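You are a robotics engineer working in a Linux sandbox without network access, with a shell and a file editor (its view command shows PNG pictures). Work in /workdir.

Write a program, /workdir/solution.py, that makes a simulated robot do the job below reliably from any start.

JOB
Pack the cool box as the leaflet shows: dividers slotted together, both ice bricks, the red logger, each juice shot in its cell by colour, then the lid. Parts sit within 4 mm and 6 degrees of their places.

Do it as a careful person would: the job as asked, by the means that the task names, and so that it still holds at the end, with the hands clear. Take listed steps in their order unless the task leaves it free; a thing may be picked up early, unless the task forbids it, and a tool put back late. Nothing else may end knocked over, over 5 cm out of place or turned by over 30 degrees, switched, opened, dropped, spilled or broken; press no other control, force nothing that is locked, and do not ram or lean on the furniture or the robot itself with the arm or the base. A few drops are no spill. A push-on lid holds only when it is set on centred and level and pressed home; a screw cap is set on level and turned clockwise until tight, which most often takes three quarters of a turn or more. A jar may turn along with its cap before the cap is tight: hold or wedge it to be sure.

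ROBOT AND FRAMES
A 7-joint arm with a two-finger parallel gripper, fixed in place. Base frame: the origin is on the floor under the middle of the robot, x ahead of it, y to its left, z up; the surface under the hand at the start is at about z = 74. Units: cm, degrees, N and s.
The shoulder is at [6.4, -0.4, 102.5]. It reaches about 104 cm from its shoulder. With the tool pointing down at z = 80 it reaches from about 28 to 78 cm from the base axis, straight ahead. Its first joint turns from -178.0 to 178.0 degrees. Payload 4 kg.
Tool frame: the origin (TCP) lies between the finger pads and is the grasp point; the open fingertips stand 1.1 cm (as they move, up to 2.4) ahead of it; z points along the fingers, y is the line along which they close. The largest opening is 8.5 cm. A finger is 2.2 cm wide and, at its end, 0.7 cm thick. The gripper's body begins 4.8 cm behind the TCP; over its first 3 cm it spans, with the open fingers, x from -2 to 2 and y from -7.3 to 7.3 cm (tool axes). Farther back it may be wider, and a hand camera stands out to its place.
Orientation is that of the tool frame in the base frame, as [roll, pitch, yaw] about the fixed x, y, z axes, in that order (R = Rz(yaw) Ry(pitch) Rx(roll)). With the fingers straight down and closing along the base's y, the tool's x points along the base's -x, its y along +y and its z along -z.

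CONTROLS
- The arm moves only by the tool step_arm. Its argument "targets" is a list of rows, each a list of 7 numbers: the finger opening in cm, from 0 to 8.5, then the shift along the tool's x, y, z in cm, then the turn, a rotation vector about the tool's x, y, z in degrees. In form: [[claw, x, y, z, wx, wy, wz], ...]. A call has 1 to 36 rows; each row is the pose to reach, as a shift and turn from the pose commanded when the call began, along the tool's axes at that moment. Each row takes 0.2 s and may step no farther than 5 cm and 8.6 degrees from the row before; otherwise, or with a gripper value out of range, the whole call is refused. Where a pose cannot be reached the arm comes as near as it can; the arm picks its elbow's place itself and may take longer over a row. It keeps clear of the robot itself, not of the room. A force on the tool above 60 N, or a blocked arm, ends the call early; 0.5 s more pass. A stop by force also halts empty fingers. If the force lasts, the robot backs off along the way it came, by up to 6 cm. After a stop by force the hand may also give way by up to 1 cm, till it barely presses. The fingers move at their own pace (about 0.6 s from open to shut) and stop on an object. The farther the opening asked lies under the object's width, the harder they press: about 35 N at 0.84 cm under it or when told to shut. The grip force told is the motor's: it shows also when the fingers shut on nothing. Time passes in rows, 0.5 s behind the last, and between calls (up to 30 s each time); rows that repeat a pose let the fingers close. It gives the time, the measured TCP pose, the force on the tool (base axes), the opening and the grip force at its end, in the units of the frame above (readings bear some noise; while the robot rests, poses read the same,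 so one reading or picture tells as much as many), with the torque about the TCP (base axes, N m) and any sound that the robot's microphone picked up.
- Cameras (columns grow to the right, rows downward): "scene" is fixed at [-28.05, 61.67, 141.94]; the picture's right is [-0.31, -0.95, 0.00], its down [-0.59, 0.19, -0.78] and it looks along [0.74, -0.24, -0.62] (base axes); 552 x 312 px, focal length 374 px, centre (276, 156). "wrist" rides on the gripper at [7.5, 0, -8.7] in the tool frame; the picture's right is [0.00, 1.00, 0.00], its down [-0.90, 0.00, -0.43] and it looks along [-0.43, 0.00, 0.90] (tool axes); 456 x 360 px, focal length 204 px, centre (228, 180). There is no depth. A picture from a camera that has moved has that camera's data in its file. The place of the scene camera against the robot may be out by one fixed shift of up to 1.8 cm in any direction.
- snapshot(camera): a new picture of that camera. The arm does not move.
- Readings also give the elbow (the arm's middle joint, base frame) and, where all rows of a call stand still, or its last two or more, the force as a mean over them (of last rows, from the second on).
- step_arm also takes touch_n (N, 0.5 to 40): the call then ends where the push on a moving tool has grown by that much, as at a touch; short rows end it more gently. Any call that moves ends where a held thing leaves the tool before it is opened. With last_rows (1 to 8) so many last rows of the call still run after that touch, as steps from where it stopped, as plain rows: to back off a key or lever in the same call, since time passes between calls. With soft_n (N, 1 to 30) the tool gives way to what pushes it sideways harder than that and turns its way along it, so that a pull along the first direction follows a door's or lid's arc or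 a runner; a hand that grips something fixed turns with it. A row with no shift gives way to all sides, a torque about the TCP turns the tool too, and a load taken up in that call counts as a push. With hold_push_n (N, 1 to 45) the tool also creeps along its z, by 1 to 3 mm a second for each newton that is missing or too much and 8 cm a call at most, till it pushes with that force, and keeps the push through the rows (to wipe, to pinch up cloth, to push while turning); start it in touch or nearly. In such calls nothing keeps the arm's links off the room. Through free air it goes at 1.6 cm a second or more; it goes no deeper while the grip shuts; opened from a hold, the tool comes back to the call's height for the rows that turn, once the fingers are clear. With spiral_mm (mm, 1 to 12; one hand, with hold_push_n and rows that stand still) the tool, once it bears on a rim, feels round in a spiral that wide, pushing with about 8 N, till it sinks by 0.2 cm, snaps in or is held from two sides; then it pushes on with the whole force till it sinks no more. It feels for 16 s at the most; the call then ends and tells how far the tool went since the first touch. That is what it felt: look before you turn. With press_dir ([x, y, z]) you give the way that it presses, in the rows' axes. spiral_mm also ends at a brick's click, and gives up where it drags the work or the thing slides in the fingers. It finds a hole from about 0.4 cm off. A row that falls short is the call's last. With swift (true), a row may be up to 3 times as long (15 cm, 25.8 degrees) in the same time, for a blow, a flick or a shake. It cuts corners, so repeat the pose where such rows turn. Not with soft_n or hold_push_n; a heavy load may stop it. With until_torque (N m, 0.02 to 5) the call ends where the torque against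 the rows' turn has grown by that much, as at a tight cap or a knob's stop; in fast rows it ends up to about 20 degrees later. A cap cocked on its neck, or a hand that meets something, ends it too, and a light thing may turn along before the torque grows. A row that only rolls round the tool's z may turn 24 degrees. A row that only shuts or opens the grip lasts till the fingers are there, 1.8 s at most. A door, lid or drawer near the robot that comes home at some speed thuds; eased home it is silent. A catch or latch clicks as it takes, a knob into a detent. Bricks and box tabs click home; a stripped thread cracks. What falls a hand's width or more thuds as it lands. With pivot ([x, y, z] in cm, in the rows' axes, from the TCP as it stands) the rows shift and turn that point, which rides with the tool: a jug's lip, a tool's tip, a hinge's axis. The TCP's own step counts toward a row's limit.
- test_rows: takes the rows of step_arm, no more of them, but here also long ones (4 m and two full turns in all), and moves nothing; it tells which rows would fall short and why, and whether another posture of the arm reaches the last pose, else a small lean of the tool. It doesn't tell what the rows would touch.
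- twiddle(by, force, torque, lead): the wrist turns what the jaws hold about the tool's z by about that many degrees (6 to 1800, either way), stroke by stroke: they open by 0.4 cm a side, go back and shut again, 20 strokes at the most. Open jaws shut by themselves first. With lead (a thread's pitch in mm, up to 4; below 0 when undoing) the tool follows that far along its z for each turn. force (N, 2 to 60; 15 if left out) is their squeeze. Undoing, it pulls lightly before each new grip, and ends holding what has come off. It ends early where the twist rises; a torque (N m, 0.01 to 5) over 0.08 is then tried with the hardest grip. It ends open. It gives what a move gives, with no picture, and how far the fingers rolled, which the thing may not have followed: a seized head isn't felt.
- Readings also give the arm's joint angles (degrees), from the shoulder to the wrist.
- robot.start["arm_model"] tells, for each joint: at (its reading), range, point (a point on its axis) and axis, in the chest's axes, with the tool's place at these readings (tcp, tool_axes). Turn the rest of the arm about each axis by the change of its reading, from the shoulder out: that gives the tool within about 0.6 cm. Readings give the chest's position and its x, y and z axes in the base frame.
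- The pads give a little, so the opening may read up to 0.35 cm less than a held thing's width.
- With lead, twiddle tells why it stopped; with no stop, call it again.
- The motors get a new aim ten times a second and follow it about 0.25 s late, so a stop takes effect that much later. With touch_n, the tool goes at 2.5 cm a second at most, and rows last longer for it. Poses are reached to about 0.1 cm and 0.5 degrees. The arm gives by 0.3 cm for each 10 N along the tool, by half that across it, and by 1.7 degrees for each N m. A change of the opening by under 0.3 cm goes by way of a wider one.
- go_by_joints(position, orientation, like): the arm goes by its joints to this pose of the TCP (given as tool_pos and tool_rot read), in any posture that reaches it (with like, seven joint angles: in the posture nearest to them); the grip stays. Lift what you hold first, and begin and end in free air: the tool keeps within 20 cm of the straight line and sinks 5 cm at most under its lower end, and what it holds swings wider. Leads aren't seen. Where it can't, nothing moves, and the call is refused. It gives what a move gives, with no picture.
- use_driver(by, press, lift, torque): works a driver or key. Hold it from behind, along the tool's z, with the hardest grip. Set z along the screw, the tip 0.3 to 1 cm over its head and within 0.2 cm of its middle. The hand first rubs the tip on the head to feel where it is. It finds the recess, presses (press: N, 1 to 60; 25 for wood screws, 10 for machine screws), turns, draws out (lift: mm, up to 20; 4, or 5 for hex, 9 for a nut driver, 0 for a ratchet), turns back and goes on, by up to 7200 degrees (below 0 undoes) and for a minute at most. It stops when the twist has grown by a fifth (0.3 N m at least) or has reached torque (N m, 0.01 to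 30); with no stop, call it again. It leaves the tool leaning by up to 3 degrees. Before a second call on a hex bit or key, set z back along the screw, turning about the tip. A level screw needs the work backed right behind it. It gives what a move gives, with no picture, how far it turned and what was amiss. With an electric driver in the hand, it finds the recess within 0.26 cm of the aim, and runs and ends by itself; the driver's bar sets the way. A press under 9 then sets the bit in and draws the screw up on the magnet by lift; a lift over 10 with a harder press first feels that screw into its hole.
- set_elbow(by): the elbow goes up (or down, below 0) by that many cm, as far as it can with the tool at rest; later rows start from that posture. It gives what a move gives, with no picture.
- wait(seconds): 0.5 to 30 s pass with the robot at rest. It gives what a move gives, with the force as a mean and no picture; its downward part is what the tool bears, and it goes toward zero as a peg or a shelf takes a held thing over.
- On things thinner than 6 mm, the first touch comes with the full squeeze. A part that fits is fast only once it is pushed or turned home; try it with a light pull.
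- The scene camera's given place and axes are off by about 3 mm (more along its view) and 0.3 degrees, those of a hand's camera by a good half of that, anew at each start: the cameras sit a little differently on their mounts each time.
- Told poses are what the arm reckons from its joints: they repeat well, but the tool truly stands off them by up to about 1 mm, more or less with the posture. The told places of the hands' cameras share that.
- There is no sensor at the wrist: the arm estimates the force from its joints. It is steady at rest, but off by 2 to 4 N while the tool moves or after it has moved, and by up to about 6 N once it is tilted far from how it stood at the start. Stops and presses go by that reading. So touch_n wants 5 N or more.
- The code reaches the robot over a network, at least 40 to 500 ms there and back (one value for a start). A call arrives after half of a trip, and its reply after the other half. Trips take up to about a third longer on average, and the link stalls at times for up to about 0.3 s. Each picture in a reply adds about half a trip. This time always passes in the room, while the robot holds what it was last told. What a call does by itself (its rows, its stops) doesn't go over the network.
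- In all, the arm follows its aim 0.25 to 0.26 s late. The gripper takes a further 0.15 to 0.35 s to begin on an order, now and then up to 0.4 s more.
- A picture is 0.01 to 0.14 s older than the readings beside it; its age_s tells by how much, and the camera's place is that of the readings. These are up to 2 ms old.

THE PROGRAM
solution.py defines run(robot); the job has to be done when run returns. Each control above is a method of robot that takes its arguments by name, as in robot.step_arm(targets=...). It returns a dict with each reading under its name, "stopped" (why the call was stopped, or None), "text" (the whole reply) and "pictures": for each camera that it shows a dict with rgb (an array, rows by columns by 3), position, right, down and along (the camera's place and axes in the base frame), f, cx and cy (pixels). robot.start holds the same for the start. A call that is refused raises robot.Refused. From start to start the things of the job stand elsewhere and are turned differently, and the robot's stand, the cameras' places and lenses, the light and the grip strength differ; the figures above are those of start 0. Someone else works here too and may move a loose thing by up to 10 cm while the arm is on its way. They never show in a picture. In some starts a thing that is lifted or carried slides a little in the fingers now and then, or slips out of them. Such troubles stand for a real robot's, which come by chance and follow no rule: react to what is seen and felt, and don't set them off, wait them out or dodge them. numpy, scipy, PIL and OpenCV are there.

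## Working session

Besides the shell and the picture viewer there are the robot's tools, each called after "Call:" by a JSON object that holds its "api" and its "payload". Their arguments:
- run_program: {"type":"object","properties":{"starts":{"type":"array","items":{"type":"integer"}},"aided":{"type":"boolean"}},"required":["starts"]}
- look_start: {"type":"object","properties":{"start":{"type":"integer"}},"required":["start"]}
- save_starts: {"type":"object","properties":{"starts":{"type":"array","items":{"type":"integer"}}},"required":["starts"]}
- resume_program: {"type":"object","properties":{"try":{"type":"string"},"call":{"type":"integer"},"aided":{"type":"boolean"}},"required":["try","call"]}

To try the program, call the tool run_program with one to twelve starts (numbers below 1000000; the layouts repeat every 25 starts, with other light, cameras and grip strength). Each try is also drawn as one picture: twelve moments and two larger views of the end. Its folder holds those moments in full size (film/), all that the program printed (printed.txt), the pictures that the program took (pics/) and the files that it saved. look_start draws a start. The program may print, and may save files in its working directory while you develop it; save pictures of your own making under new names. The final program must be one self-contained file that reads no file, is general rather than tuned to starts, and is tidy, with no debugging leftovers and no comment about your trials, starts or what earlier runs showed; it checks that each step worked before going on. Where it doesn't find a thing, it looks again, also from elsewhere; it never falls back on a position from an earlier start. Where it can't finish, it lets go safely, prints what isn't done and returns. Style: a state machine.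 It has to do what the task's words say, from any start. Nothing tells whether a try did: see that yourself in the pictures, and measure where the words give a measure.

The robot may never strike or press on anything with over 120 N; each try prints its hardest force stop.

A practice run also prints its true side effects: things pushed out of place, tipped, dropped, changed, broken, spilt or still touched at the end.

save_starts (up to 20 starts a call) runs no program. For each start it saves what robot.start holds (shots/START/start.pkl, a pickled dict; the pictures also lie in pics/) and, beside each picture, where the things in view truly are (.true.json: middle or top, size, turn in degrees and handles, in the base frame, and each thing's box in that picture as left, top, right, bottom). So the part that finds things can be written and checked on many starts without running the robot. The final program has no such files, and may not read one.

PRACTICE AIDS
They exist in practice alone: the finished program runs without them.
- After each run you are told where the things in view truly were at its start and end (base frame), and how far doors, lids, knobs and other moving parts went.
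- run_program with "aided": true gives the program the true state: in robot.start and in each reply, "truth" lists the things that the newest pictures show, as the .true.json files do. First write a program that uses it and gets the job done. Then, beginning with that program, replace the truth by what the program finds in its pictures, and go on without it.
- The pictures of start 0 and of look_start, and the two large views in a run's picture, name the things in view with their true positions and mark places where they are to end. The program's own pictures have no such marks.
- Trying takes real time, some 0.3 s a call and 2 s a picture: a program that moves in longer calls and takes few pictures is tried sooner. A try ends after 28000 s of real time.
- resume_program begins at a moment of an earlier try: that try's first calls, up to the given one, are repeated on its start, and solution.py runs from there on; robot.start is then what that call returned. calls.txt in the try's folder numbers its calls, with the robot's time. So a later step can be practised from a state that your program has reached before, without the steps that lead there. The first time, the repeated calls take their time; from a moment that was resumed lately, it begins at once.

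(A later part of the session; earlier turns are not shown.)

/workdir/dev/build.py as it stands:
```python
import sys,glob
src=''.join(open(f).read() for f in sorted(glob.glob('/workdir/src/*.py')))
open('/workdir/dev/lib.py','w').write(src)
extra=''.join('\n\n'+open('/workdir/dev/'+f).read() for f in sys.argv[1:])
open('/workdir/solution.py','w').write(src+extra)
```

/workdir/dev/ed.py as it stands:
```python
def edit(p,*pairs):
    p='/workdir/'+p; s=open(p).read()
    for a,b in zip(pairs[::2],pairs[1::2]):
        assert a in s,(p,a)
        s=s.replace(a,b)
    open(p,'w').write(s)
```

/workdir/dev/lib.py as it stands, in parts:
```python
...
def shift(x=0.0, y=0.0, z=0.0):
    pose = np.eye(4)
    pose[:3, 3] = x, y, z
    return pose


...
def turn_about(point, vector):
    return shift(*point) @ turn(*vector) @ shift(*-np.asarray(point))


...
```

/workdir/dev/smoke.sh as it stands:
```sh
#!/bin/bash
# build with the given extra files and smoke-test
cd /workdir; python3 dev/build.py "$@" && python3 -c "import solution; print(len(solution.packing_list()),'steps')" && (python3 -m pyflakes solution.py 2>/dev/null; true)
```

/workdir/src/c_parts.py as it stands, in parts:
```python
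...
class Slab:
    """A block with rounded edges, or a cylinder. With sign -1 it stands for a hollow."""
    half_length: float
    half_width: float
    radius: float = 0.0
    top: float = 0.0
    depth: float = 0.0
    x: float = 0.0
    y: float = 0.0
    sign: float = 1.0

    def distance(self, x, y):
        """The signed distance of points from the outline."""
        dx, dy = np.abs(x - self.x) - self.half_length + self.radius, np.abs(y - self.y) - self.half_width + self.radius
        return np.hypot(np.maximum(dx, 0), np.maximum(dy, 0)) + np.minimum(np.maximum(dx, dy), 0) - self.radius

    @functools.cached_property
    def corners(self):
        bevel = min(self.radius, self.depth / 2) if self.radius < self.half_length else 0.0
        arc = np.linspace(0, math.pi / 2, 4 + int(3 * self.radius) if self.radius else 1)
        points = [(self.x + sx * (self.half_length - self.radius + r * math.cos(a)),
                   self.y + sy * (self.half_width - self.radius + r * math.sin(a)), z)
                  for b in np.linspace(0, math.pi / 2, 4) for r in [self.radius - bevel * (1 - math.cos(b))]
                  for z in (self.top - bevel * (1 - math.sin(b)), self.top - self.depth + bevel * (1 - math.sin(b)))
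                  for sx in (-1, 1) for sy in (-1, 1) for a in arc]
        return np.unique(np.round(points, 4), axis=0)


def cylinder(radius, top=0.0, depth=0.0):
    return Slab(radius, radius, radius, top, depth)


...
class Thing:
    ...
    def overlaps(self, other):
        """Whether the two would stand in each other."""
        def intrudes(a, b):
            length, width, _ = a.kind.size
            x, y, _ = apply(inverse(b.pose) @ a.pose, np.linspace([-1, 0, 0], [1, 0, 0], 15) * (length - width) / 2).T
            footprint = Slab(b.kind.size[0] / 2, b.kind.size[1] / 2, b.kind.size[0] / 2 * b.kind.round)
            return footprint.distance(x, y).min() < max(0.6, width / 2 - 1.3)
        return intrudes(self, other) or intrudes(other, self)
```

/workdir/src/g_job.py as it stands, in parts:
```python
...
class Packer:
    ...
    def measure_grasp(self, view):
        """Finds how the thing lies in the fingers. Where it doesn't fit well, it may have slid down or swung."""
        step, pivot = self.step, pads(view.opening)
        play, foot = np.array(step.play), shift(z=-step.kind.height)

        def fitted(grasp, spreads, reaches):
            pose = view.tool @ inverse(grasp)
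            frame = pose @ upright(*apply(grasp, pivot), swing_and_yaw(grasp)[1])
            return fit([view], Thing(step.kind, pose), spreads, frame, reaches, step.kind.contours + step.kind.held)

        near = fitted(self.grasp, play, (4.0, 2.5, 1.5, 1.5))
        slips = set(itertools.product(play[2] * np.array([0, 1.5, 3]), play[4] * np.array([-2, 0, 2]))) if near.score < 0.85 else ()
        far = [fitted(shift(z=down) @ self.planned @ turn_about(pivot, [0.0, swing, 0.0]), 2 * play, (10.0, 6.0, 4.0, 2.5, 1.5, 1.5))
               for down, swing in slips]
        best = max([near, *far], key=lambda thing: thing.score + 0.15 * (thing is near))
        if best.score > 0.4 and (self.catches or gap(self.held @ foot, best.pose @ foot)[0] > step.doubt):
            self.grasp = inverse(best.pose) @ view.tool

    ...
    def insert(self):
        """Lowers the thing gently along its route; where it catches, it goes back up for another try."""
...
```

```bash
cd /workdir; sed -n 1,247p src/g_job.py
```

```text
# ------------------------------------------------------------------ the state machine

CLEAR = TABLE + 18.5        # the empty hand travels with its TCP this high
HOVER = TABLE + 14.9        # and waits this high over what it is to take
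CARRIED = TABLE + 14.6      # a carried thing travels with its lowest corner this high
LIKELY, SURE = 0.25, 0.33   # the least score of a search that is worth a closer look, and that is believed
TRIES = 12                  # so many setbacks are borne in one step


class State(enum.Enum):
    SURVEY = enum.auto()
    CHOOSE = enum.auto()
    LOCATE = enum.auto()
    AIM = enum.auto()
    PICK = enum.auto()
    CARRY = enum.auto()
    ALIGN = enum.auto()
    INSERT = enum.auto()
    LEVEL = enum.auto()
    RELEASE = enum.auto()
    CHECK = enum.auto()
    RESEAT = enum.auto()
    INSPECT = enum.auto()
    FLATTEN = enum.auto()
    TAKE_UP = enum.auto()
    SET_UP = enum.auto()
    SIDLE = enum.auto()
    PUT_BACK = enum.auto()
    FINISH = enum.auto()
    END = enum.auto()


def raised(pose, height):
    return shift(z=max(0.0, height - pose[2, 3])) @ pose


def facing_pocket(views, box):
    """The box's frame, turned so that the logger's dark pocket lies at -x."""
    def brightness(pose, x, z):
        points = apply(pose, [[(x, y, z - RIM) for y in np.linspace(-1.2, 1.2, 5)]])
        return sum(np.log(sample(view.rgb.mean(axis=2), view.project(points)) + 5).mean() for view in views)

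    poses = box.pose, box.pose @ turn(z=180.0)
    return Thing(BOX, max(poses, key=lambda pose: brightness(pose, -7.8, 7.5) - brightness(pose, -8.8, 6.6)), box.score)


class Packer:
    """Each state is the method of its name; it returns the state that comes next."""

    def __init__(self, robot):
        self.robot, self.arm, self.lens = robot, Arm(robot), Lens()
        self.steps = packing_list()
        self.box = None
        self.things = []        # what stands outside the box
        self.thing = None       # the one in work, as it stood
        self.views = []         # the latest views of it
        self.planned = None     # the tool's pose in that thing's frame, as chosen
        self.grasp = None       # and as measured
        self.width = 0.0        # of the thing between the fingers
        self.tries = 0          # setbacks in this step
        self.failed = []        # the tool's poses in this step at which the fingers got nothing
        self.catches = 0        # how often the held thing caught on its way in
        self.pressed = False    # whether the lid has been pressed home since it was last taken

    def run(self):
        state = State.SURVEY
        while state is not State.END:
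            state = self.enter(state)

    def enter(self, state):
        try:
            return getattr(self, state.name.lower())()
        except self.robot.Refused as refusal:
            print("A call was refused:", refusal)
            if state is State.FINISH:
                return State.END
            self.tries += 1
            return State.FINISH if self.tries > TRIES + 1 else State.PUT_BACK if self.holds() else State.SURVEY

    def again(self, state):
        """Counts a setback. Returns the given state while tries are left, and the way out after that."""
        self.tries += 1
        if self.tries <= TRIES:
            return state
        return State.PUT_BACK if self.holds() else State.FINISH

    def seek(self):
        """The state in which to look for a thing that the fingers missed or lost."""
        if (np.abs(apply(inverse(self.box.pose) @ self.arm.pose, pads(0.0))[:2]) < INNER).all():
            return self.again(State.CHECK)
        return self.again(State.INSPECT if self.tries % 2 or self.on_rim else State.LOCATE)

    @property
    def step(self):
        return self.steps[0]

    @property
    def kinds(self):
        return dict.fromkeys(step.kind for step in self.steps)

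    @property
    def due(self):
        """The steps that may come now: the juice shots go in any order."""
        return list(itertools.takewhile(lambda step: step.kind.round, self.steps)) or [self.step]

    @property
    def on_rim(self):
        return self.thing.middle[2] > TABLE + RIM - 1.5

    def known(self, kind):
        return [thing for thing in self.things if thing.kind is kind]

    # ---- moving and looking

    def travel(self, pose, opening):
        """Takes the empty hand up, across and down to a pose."""
        arm = self.arm
        if arm.aim[2, 3] < CLEAR - 0.5:
            arm.move(raised(arm.aim, CLEAR))
        over = arm.lean(raised(pose, CLEAR))
        if arm.cramped():
            arm.unwind(raised(over, CLEAR + 10.0))
        return arm.follow(arm.way(arm.aim, over) + arm.way(over, pose), opening)

    def hover(self, thing, opening):
        self.travel(self.arm.lean(raised(thing.pose @ shift(z=5.0) @ self.planned, HOVER)), opening)

    def snap(self):
        picture = self.robot.snapshot(camera="wrist")["pictures"]["wrist"]
        return View(self.lens, picture, self.arm.pose, self.arm.width)

    def look_from(self, x, y, height=28.5, roll=0.0, tilt=20.0):
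        place = np.array([x, y, TABLE + height])
        pose = tool_down(place, heading(place - self.arm.shoulder) + roll, tilt) @ shift(*-CAMERA_AT)
        self.travel(self.arm.lean(pose, place), OPEN)
        return self.snap()

    def ahead(self, bearing, distance):
        return apply(upright(*self.arm.shoulder, bearing), [distance, 0.0, 0.0])

    def scan(self, views, middle, spread):
        """Adds views from high up, by their bearings, till they cover this fan. Each new try looks from other places."""
        now = heading(self.arm.aim[:3, 3] - self.arm.shoulder)
        bearings = [bearing for bearing in range(-96 + 12 * (self.tries % 2), 97, 24)
                    if abs(bearing - middle) <= spread and bearing not in views]
        for bearing in sorted(bearings, reverse=now > middle):
            x, y, _ = self.ahead(bearing, (47.0, 56.0, 51.0)[self.tries % 3])
            views[bearing] = self.look_from(x, y, 50.0, tilt=CAMERA_TILT)

    def follow_box(self, views):
        """Measures the box anew, also if it was moved. Returns whether it was seen."""
        box = fit_box(views, self.box)
        if box.score < 0.85:
            yaw = yaw_of(box.pose)
            found = search(views, BOX, self.box.place, 14.0, 0.25, (yaw - 60.0, yaw + 60.0))
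            box = max([box] + [fit_box(views, other) for other in found], key=lambda box: box.score)
        if box.score > 0.6:
            self.box = box
        return box.score > 0.6

    def forget(self, kind, centre, span):
        self.things = [thing for thing in self.things if thing.kind is not kind or np.abs(thing.place - centre)[:2].max() > span]

    def note(self, views, kind, centre, span, cell, least):
        """Replaces what was known of the things of a kind within a square."""
        self.forget(kind, centre, span - 3.0)
        avoid = [self.box] + (self.known(LONG_CARD) if kind is SHORT_CARD else [])
        wanted = sum(step.kind.name == kind.name for step in self.steps)
        found = [thing for thing in search(views, kind, centre, span, cell, most=wanted, avoid=avoid)
                 if thing.score > least * (1.5 if kind is LID else 1.0)]
        self.things = [thing for thing in self.things if thing.kind is not kind or not any(map(thing.overlaps, found))] + found
        return found

    def find_packed(self, diagonal):
        """The thing of this step as it is seen in the box from the two ends of a diagonal, or None."""
        step = self.step
        spots = apply(self.box.pose, [step.place[:3, 3] / 2 + [4.5 * side, 4.5 * side * diagonal, 0.0] for side in (1, -1)])
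        views = [self.look_from(x, y, 35.0 if step.kind is LID else 31.0) for x, y, _ in spots]
        if step.kind is not LID:
            self.follow_box(views)
        place = self.box.pose @ step.place
        yaw, span = yaw_of(place), 3.0 if step.kind is LID else 1.0
        seat = place[2, 3] - step.kind.height - step.kind.foot[0] - TABLE
        found = [thing for rise in (0.0, 0.8, 1.6, 3.0, 4.5, 6.0)
                 for thing in search(views, step.kind, place[:3, 3], span, 0.12, (yaw - 9.0, yaw + 9.0), seat + rise)]
        best = max(found, key=lambda thing: thing.score, default=None)
        if not best or best.score < SURE:
            return None
        if step.kind.round:
            best.pose = upright(*best.place, yaw)
        return fit(views, best, [0.3, 0.3, 0.5, 0, 0, 0.0 if step.kind.round else 3.0], reaches=(2.5, 1.5, 1.5))

    # ---- carrying

    def holds(self):
        arm = self.arm
        return arm.opening < arm.width and arm.squeeze > 1.0 and abs(arm.width - self.width) < (0.2 if self.width < 1.0 else 0.45)

    @property
    def held(self):
        """The pose of the thing in the fingers."""
        return self.arm.pose @ inverse(self.grasp)

    @property
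    def route(self):
        """The step's route. The lid's and the short dividers' are given for a robot at +x, +y and mirrored to suit."""
        sides = np.copysign(1.0, apply(inverse(self.box.pose), self.arm.shoulder))
        return np.array(self.step.route) * (sides if self.step.kind in (LID, SHORT_CARD) else 1.0)

    def tool_for(self, pose, pivot_height=0.0):
        """The tool's pose that brings the held thing to a pose, leaning it if the arm needs that."""
        return self.arm.lean(pose @ self.grasp, apply(pose, [0.0, 0.0, pivot_height - self.step.kind.height]))

    def over_all(self, tool):
        """The tool's pose, lifted till the hand and the held thing clear everything."""
        points = np.concatenate([hand_points(OPEN), apply(inverse(self.grasp), self.step.kind.corners)])
        for _ in range(3):
            tool = self.arm.lean(tool)
            tool = shift(z=max(0.0, CARRIED - apply(tool, points)[:, 2].min())) @ tool
        return tool

    def bring(self, tool):
        """Lifts the held thing straight up, and takes it across and down to where the tool has this pose."""
        arm = self.arm
        start = arm.aim @ inverse(self.grasp)
        rise = max(0.0, CARRIED + self.step.kind.height - start[2, 3])
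        lift = [self.tool_for(shift(z=z) @ start) for z in (0.4, 1.2, *np.arange(2.5, 30.0, 2.5)) if z < rise]
        lift.append(self.tool_for(shift(z=rise) @ start))
        across = [self.over_all(pose) for pose in arm.line(lift[-1], self.over_all(tool), 3.0)]
        return arm.follow(lift + across + arm.way(across[-1], tool))

    def set_on(self, pose, force):
        """Lowers the held thing slowly onto what is under it at about this pose."""
        heights = np.arange(self.held[2, 3] - pose[2, 3], -1.5, -0.33)
        self.arm.follow([self.tool_for(shift(z=z) @ pose) for z in heights], touch_n=force)

    def on_route(self, offset):
        """The tool's pose that holds the thing at this offset from its place."""
        x, y, yaw = self.step.nudges[self.catches]
        pose = self.box.pose @ shift(x, y) @ shift(*offset) @ self.step.place @ turn(z=yaw)
        return self.tool_for(pose, max(0.0, self.step.gate - offset[2]))

    def height_left(self):
        return self.held[2, 3] - (self.box.pose @ self.step.place)[2, 3]
```

```bash
cd /workdir; sed -n 308,546p src/g_job.py
```

```text
    def choose(self):
        """Takes up the next step of the leaflet, with the thing that was seen best; what has fallen over comes last."""
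        if not self.steps:
            return State.FINISH
        self.steps[:len(self.due)] = sorted(self.due, key=lambda step: not self.known(step.kind))
        things = self.known(self.step.kind) or self.known(self.step.kind.lying)
        if not things:
            return self.again(State.SURVEY)
        self.thing = max(things, key=lambda thing: thing.score)
        return State.LOCATE if self.thing.kind is self.step.kind else State.INSPECT

    def locate(self):
        """Looks at the thing from straight above, following it if it was moved."""
        for _ in range(3):
            expected = self.thing.place
            self.views = [self.look_from(*expected[:2])]
            found = self.note(self.views, self.step.kind, expected, 14.0, 0.16, SURE)
            if not found:
                break
            self.thing = min(found, key=lambda thing: np.linalg.norm(thing.place - expected))
            if np.linalg.norm(self.thing.place - expected) < 2.5:
                return State.AIM
        return self.again(State.INSPECT)

    def aim(self):
        """Brings the hand over the thing and measures it from there."""
        self.forget(self.step.kind, self.thing.place, 1.5)
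        _, yaw, self.planned = choose_grasp(self.arm, self.step, self.thing, self.step.opening, self.box, self.things, self.failed)
        thing = Thing(self.step.kind, self.thing.pose @ turn(z=yaw))
        self.hover(thing, OPEN)
        view = self.snap()
        spreads = [0.5, 0.5, thing.kind.foot[1], 0, 0, 0.0 if thing.kind.round else 4.0]
        self.thing = fit([*self.views, view], thing, spreads, reaches=(7.0, 4.0, 2.5, 1.5, 1.5))
        if fit([view], self.thing, [0.05, 0.05, 0, 0, 0, 0.3], reaches=(1.5,)).score < 0.25:
            return self.seek()
        self.arm.grip(self.step.opening)
        return State.PICK

    def pick(self):
        """Goes down round the thing, feeling for anything in the way, and grips it."""
        arm, opening, start = self.arm, self.arm.opening, self.arm.aim
        self.width = self.step.width
        tips = [0.0, 0.0, tip_ahead(self.width)]
        target = self.thing.pose @ self.planned
        target = arm.lean(target, apply(target, tips))
        near = shift(*self.thing.pose[:3, 2] * (1.0 - apply(self.planned, tips)[2])) @ target
        if arm.follow(arm.way(arm.aim, near, 1.0), touch_n=12.0):
            trim = 0.7 * (apply(near, tips) - apply(arm.pose, tips))
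            arm.follow(arm.way(arm.aim, shift(*trim) @ target, 0.45), touch_n=9.0)
        if gap(arm.pose, target)[0] < 0.6:
            arm.grip(0.0)
        if not self.holds():
            self.failed.append(target)
            arm.grip(opening)
            arm.move(start, step=1.5)
            return self.seek()
        miss = inverse(self.thing.pose @ self.planned) @ arm.pose
        x, _, z = apply(miss, tips) - tips
        self.grasp = self.planned @ shift(x, 0.0, z) @ turn_about(tips, [0.0, rotation_vector(miss)[1], 0.0])
        self.catches, self.pressed = 0, False
        return State.CARRY

    def carry(self):
        """Takes the thing to the beginning of its route."""
        arrived = self.bring(self.on_route(self.route[0]))
        if not self.holds():
            return self.seek()
        return State.ALIGN if arrived else self.again(State.CARRY)

    def align(self):
        """Measures the thing in the fingers and the box under it in one picture."""
        view, before = self.snap(), self.box
        self.measure_grasp(view)
        if not self.sees_box(view):
            self.arm.move(shift(z=15.0) @ self.arm.aim)
            return self.again(State.CARRY) if self.sees_box(self.snap()) else State.PUT_BACK
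        moved, turned = gap(before.pose, self.box.pose)
        if self.step.kind is LID and moved < 0.8 and turned < 3.0:
            self.box = before   # the little that shows beside the lid only tells that the box has stayed
        return self.again(State.CARRY) if moved > 1.5 else State.INSERT

    def insert(self):
        """Lowers the thing gently along its route; where it catches, it goes back up for another try."""
        arm, step, route = self.arm, self.step, self.route
        bottom = apply(inverse(self.grasp), [0.0, 0.0, -step.kind.height])
        arm.move(self.on_route(route[0]))
        for start, end in zip(route, route[1:]):
            trim = np.clip(apply(arm.aim, bottom) - apply(arm.pose, bottom), -0.2, 0.2) * [0.7, 0.7, 0.0]
            offsets = np.linspace(start, end, math.ceil(np.linalg.norm(end - start) / 0.33) + 1)[1:]
            if not arm.follow([shift(*trim) @ self.on_route(offset) for offset in offsets], touch_n=7.5):
                break
        left = self.height_left()
        if self.holds() and left < step.seated:
            return State.RELEASE
        if self.holds():
            arm.follow([self.on_route(offset) for offset in route[::-1] if offset[2] > min(left + 0.3, route[0, 2] - 0.1)])
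        if not self.holds():
            return self.seek()
        if self.catches + 1 == len(step.nudges):
            return State.PUT_BACK
        self.catches += 1
        return State.LEVEL if step.kind.card else State.ALIGN

    def level(self):
        """Presses a divider's edge on the rim, which sets it square: the camera sees it edge on and can't tell its slant."""
        arm, step = self.arm, self.step
        wall = apply(step.place, [0.0, 1.0, 0.0]) - step.place[:3, 3]
        rests = [self.box.pose @ upright(*(side * wall * WALLS)[:2], step.kind.height, yaw_of(step.place)) for side in (1, -1)]
        rest = min(rests, key=lambda pose: strain(arm, pose @ self.grasp))
        arm.move(shift(z=3.0) @ arm.aim)
        arm.move(self.tool_for(shift(z=4.0) @ rest))
        self.set_on(rest, 12.0)
        tool = arm.press(10.0)
        held = tool @ inverse(self.grasp)
        held = held @ turn_about(apply(self.grasp, pads(step.width)), [0.0, math.degrees(math.asin(held[2, 0])), 0.0])
        sunk = apply(held, [0.0, 0.0, -step.kind.height])[2] - self.box.place[2]
        if abs(sunk) < 2.0:
            self.grasp = inverse(held @ shift(z=-sunk)) @ tool
        return State.CARRY

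    def release(self):
        """Lets go of the thing in its place; the lid is first pressed home."""
        if self.step.kind is LID:
            self.arm.press(20.0)
            self.pressed = True
        self.let_go()
        return State.CHECK

    def check(self):
        """Looks whether the thing sits in its place."""
        thing = self.find_packed(1.0) or self.find_packed(-1.0)
        if not thing:
            return self.again(State.SURVEY)
        self.thing = thing
        miss = inverse(self.box.pose @ self.step.place) @ thing.pose
        beside, over = np.array(self.step.limits) * (1.0 if self.tries < 2 else 1.25)
        loose = self.step.kind is LID and not self.pressed
        if loose or math.hypot(*miss[:2, 3]) > beside or miss[2, 3] > over or abs(yaw_of(miss)) > 5.0:
            return self.again(State.RESEAT)
        self.steps.pop(0)
        self.tries, self.failed = 0, []
        return State.CHOOSE

    def reseat(self):
        """Brings the hand over a thing that sits badly in the box, to take it out and set it in anew."""
        self.hover(self.thing, self.step.loose)
        return State.PICK

    def inspect(self):
        """Looks all round a thing that isn't as it should be, to tell how it stands or lies."""
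        kind, centre, on_rim = self.step.kind, self.thing.middle, self.on_rim
        spots = apply(upright(*centre, heading(centre - self.arm.shoulder)), [(-9, 0, 0), (0, 9, 0), (4, 0, 0), (0, -9, 0)])
        self.views = [self.look_from(x, y, max(28.5, self.thing.place[2] - TABLE + 20.0)) for x, y, _ in spots]
        for other in self.kinds:
            self.note(self.views, other, centre, 14.0, 0.2, SURE)
        thing = find_askew(self.views, kind, centre, np.array([-1.2, 0.0, 1.2]) + RIM * on_rim, [] if on_rim else [self.box])
        if not on_rim and (not thing or thing.lies):
            self.forget(kind, centre, 9.0)
            if thing and any(self.known(step.kind) for step in self.due):
                return self.again(State.CHOOSE)
        self.forget(kind.lying, centre, 9.0)
        if not thing:
            return self.again(State.CHOOSE)
        self.thing = thing
        if not thing.lies:
            return State.AIM
        if kind.card and on_rim:
            return State.SIDLE
        return State.FLATTEN if kind.card and thing.propped else State.TAKE_UP

    def flatten(self):
        """Tips a divider that is propped on the rack level with one finger, and shoves it onto the rack with the other."""
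        arm = self.arm
        target, shove = choose_lever(arm, self.thing, [self.box, *self.things])
        self.travel(arm.lean(raised(target, HOVER)), LEVER)
        arm.move(target, step=0.45, touch_n=7.0)
        if gap(arm.pose, target)[0] < 0.4:
            arm.move(shift(*shove) @ target, step=0.3, touch_n=7.0)
        return self.again(State.INSPECT)

    def take_up(self):
        """Takes hold of a fallen thing. A divider is held by its edges, and so only just firmly enough."""
        arm = self.arm
        self.follow_box([self.look_from(*self.box.place[:2], 32.0)])
        self.width, target = choose_hold(arm, self.thing, [self.box, *self.things], self.tries)
        self.travel(arm.lean(raised(target, HOVER)), self.width + 1.1)
        arm.move(target, step=0.45, touch_n=7.0)
        if gap(arm.pose, target)[0] < 1.5:
            for opening in (self.width - 0.15, self.width - 0.46) if self.step.kind.card else (0.0,):
                if arm.follow([arm.aim] * 3, opening) and arm.squeeze > 2.0:
                    break
        if not self.holds():
            arm.grip(self.width + 1.1)
            return self.again(State.INSPECT)
        self.grasp = inverse(self.thing.pose) @ arm.pose
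        return State.SET_UP

    def set_up(self):
        """Puts the fallen thing on the box's rim, where the fingers can take it by its top."""
        rest = choose_rest(self.arm, self.step, self.grasp, self.box, self.things)
        arrived = self.bring(self.tool_for(shift(z=3.0) @ rest))
        if not self.holds():
            return self.again(State.INSPECT)
        if not arrived:
            return State.PUT_BACK
        self.set_on(rest, 6.0)
        self.let_go()
        self.thing = Thing(self.step.kind, rest)
        self.arm.move(raised(self.arm.aim, rest[2, 3] + 12.0))
        return State.INSPECT

    def sidle(self):
        """Brings the hand from the side to the top edge of a divider that lies on the rim."""
        thing = tipped(self.thing)
        _, yaw, self.planned = choose_grasp(self.arm, self.step, thing, WIDE, self.box, self.things, self.failed)
        self.thing = Thing(thing.kind, thing.pose @ turn(z=yaw))
        self.hover(self.thing, WIDE)
        return State.PICK

    def put_back(self):
        """Sets the held thing down where it stood."""
        self.bring(self.over_all(self.tool_for(self.thing.pose)))
        self.set_on(self.thing.pose, 7.5)
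        self.let_go()
        self.tries += 3
        return self.again(State.SURVEY)

    def finish(self):
        """Tells how the job stands and takes the hand clear."""
        if self.steps:
            print("Not done:", ", ".join(step.kind.name for step in self.steps))
        else:
            print("The cool box is packed and shut.")
        self.arm.move(raised(self.arm.aim, TABLE + 32.0))
        return State.END


def run(robot):
    Packer(robot).run()
```

```bash
cd /workdir; python3 - <<'E'
import sys; sys.path.insert(0,'dev')
from ed import edit
edit('src/g_job.py','''        near = fitted(self.grasp, play, (4.0, 2.5, 1.5, 1.5))
        slips = set(itertools.product(play[2] * np.array([0, 1.5, 3]), play[4] * np.array([-2, 0, 2]))) if near.score < 0.85 else ()
        far = [fitted(shift(z=down) @ self.planned @ turn_about(pivot, [0.0, swing, 0.0]), 2 * play, (10.0, 6.0, 4.0, 2.5, 1.5, 1.5))
               for down, swing in slips]
        best = max([near, *far], key=lambda thing: thing.score + 0.15 * (thing is near))
''','''        best = fitted(self.grasp, play, (4.0, 2.5, 1.5, 1.5))
        if best.score < 0.85:
            slides = {0.0, 1.5 * play[2], 3.0 * play[2]}
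            swings = (-2.0 * play[4], 0.0, 2.0 * play[4]) if play[4] > 1.5 else (0.0,)
            slipped = [shift(z=slide) @ self.planned @ turn_about(pivot, [0.0, swing, 0.0]) for slide in slides for swing in swings]
            rival = max((fitted(grasp, 2 * play, (10.0, 6.0, 4.0, 2.5, 1.5, 1.5)) for grasp in slipped), key=by_score)
            best = rival if rival.score > max(0.65, best.score + 0.15) else best
''')
edit('src/c_parts.py','''        return intrudes(self, other) or intrudes(other, self)
''','''        return intrudes(self, other) or intrudes(other, self)


def by_score(thing):
    return thing.score
''')
E
sed -i 's/key=lambda thing: thing.score)/key=by_score)/; s/key=lambda thing: thing.score, /key=by_score, /; s/key=lambda box: box.score)/key=by_score)/' src/g_job.py; grep -n "by_score\|\.score)" src/*.py | cut -c1-170; dev/smoke.sh log.py; cd dev; time python3 w7.py "range(16)" 046 044
```

```text
src/c_parts.py:242:def by_score(thing):
src/g_job.py:46:    return Thing(BOX, max(poses, key=lambda pose: brightness(pose, -7.8, 7.5) - brightness(pose, -8.8, 6.6)), box.score)
src/g_job.py:158:            box = max([box] + [fit_box(views, other) for other in found], key=by_score)
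src/g_job.py:188:        best = max(found, key=by_score, default=None)
src/g_job.py:263:            rival = max((fitted(grasp, 2 * play, (10.0, 6.0, 4.0, 2.5, 1.5, 1.5)) for grasp in slipped), key=by_score)
src/g_job.py:304:            self.box = Thing(BOX, box.pose @ turn(z=180.0 * (gap(box.pose, self.box.pose)[1] > 90.0)), box.score)
src/g_job.py:318:        self.thing = max(things, key=by_score)
16 steps
044_start414 74 1 before 0.27 after [ 0.26 -0.05  0.04] tilt 8.3 8 [0.75 0.69] 0.0s
044_start414 144 2 before 0.42 after [ 0.42 -0.03  0.03] tilt 14.9 15 [0.62 0.69] 0.0s
044_start417 31 0 before 1.56 after [-0.15  0.1   0.43] tilt 0.3 1 [0.95] 0.1s
044_start420 85 2 before 0.3 after [-0.3   0.04 -0.04] tilt 11.1 11 [0.69 0.72] 0.1s
046_start425 28 0 before 0.7 after [ 0.21  0.09 -0.81] tilt 0.1 0 [0.92] 0.0s
046_start426 167 6 before 0.04 after [-0.04  0.19  0.63] tilt 0.2 0 [1.] 0.0s
046_start429 190 7 before 0.5 after [ 0.26  0.04 -0.43] tilt 0.2 0 [0.78 0.8  0.82 0.52] 1.5s
046_start433 43 0 before 1.99 after [-0.05  0.01 -0.1 ] tilt 0.0 0 [0.98] 0.0s
046_start433 135 4 before 0.62 after [ 0.02 -0.   -0.03] tilt 0.8 1 [0.94] 0.0s
046_start435 364 15 before 1.29 after [0.06 0.23 0.04] tilt 8.3 8 [0.31 0.35 0.53 0.3  0.99 0.55 0.99 0.99 0.99 0.99] 0.3s
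046_start435 371 15 before 4.05 after [4.03 0.   0.47] tilt 0.2 7 [0.37 0.11 0.25 0.11 0.08 0.11 0.3  0.14 0.09 0.64] 0.3s
046_start435 378 15 before 5.09 after [ 5.59 -0.32  0.24] tilt 1.8 5 [0.5  0.07 0.15 0.13 0.14 0.17 0.32 0.16 0.16 0.33] 0.3s
046_start435 385 15 before 5.63 after [ 5.93 -0.13  0.21] tilt 2.2 4 [0.47 0.27 0.16 0.12 0.12 0.16 0.34 0.18 0.28 0.3 ] 0.3s
368 [ 0.05  0.01 -0.06] [0.48 0.07 0.14]
real	3m56.391s
user	3m53.927s
sys	0m2.021s
```

```bash
cd /workdir; python3 - <<'E'
import sys; sys.path.insert(0,'dev')
from ed import edit
edit('src/c_parts.py','''    @property
    def corners(self):
        return np.concatenate([cylinder(self.top_radius)''','''    @functools.cached_property
    def corners(self):
        return np.concatenate([cylinder(self.top_radius)''')
E
dev/smoke.sh log.py; cd dev; time python3 w7.py "range(7,15)" 046_start429 046_start435; cat res1.py; grep -n "PICK 15\|AIM 15\|PUT_BACK\|LOCATE 15" ../runs/046_start435/log.txt | head -20
```

```text
16 steps
046_start429 190 7 before 0.5 after [ 0.26  0.04 -0.43] tilt 0.2 0 [0.78 0.8  0.82 0.52] 0.1s
14 [ 0.04  0.1  -0.12] [0.11 0.08 0.14]
RESUME=('030_start221',152); STOP=3
471:LOCATE 15 lid call 353 t 623.0
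473:AIM 15 lid call 355 t 626.7
476:PICK 15 lid call 359 t 635.1
607:PUT_BACK 15 lid call 461 t 859.7
614:LOCATE 15 lid call 481 t 904.0
616:AIM 15 lid call 483 t 913.0
619:PICK 15 lid call 487 t 921.2
621:LOCATE 15 lid call 491 t 929.2
623:AIM 15 lid call 494 t 933.1
626:PICK 15 lid call 498 t 941.5
640:AIM 15 lid call 514 t 962.5
643:PICK 15 lid call 518 t 976.0
645:LOCATE 15 lid call 522 t 983.9
647:AIM 15 lid call 525 t 987.9
650:PICK 15 lid call 529 t 997.0
664:AIM 15 lid call 545 t 1018.2
667:PICK 15 lid call 549 t 1032.0
669:LOCATE 15 lid call 553 t 1040.2
671:AIM 15 lid call 556 t 1044.1
674:PICK 15 lid call 560 t 1053.1
real	0m2.015s
user	0m1.998s
sys	0m0.196s
```

```bash
cd /workdir; echo "RESUME=('046_start435',481)" > dev/res1.py; dev/smoke.sh log.py res1.py
```

```text
16 steps
```

Call:
{"api": "resume_program", "payload": {"try": "046_start435", "call": 481, "aided": true}}

```text
start 435: the program ran to its end; ended at 958 s after 28 calls; force stops 0; side effects: none; picture: runs/048_start435/film.png
truly, at the start (base frame, cm): white cool box middle [57.7, 50.0, 79.7], turned 35.0 degrees; white foam lid middle [45.7, 75.1, 76.1], turned 117.0 degrees; long card divider middle [28.3, 60.1, 77.9], turned -48.0 degrees; short card divider middle [21.8, 62.0, 77.9], turned -48.0 degrees; short card divider middle [29.4, 53.5, 77.9], turned -48.0 degrees; short card divider middle [19.1, 59.6, 77.9], turned -48.0 degrees; red temperature logger middle [40.5, 39.2, 78.1], turned -55.0 degrees; blue ice brick middle [74.2, 31.5, 78.8], turned -45.0 degrees; blue ice brick middle [78.5, 35.8, 78.8], turned -45.0 degrees; orange juice shot middle [67.0, 28.3, 78.6], turned -45.0 degrees; green juice shot middle [48.1, 34.5, 78.2],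 turned -59.0 degrees; green juice shot middle [71.0, 24.3, 78.6], turned 29.0 degrees; orange juice shot middle [71.2, 14.9, 78.6], turned -160.0 degrees; purple juice shot middle [54.6, 19.8, 78.2], turned -121.0 degrees; orange juice shot middle [61.2, 13.5, 78.2], turned -164.0 degrees; orange juice shot middle [63.1, 32.2, 78.6], turned 177.0 degrees
truly, at the end (base frame, cm): white cool box middle [58.0, 50.2, 79.7], turned 35.0 degrees; white foam lid middle [57.9, 50.3, 86.8], turned 35.0 degrees; grey cold tray middle [70.9, 28.1, 74.8], turned -45.0 degrees
The cool box is packed and shut.
notes | t 957.9 calls 509 fmax 22
```

```bash
cd /workdir; dev/smoke.sh log.py
```

```text
16 steps
```

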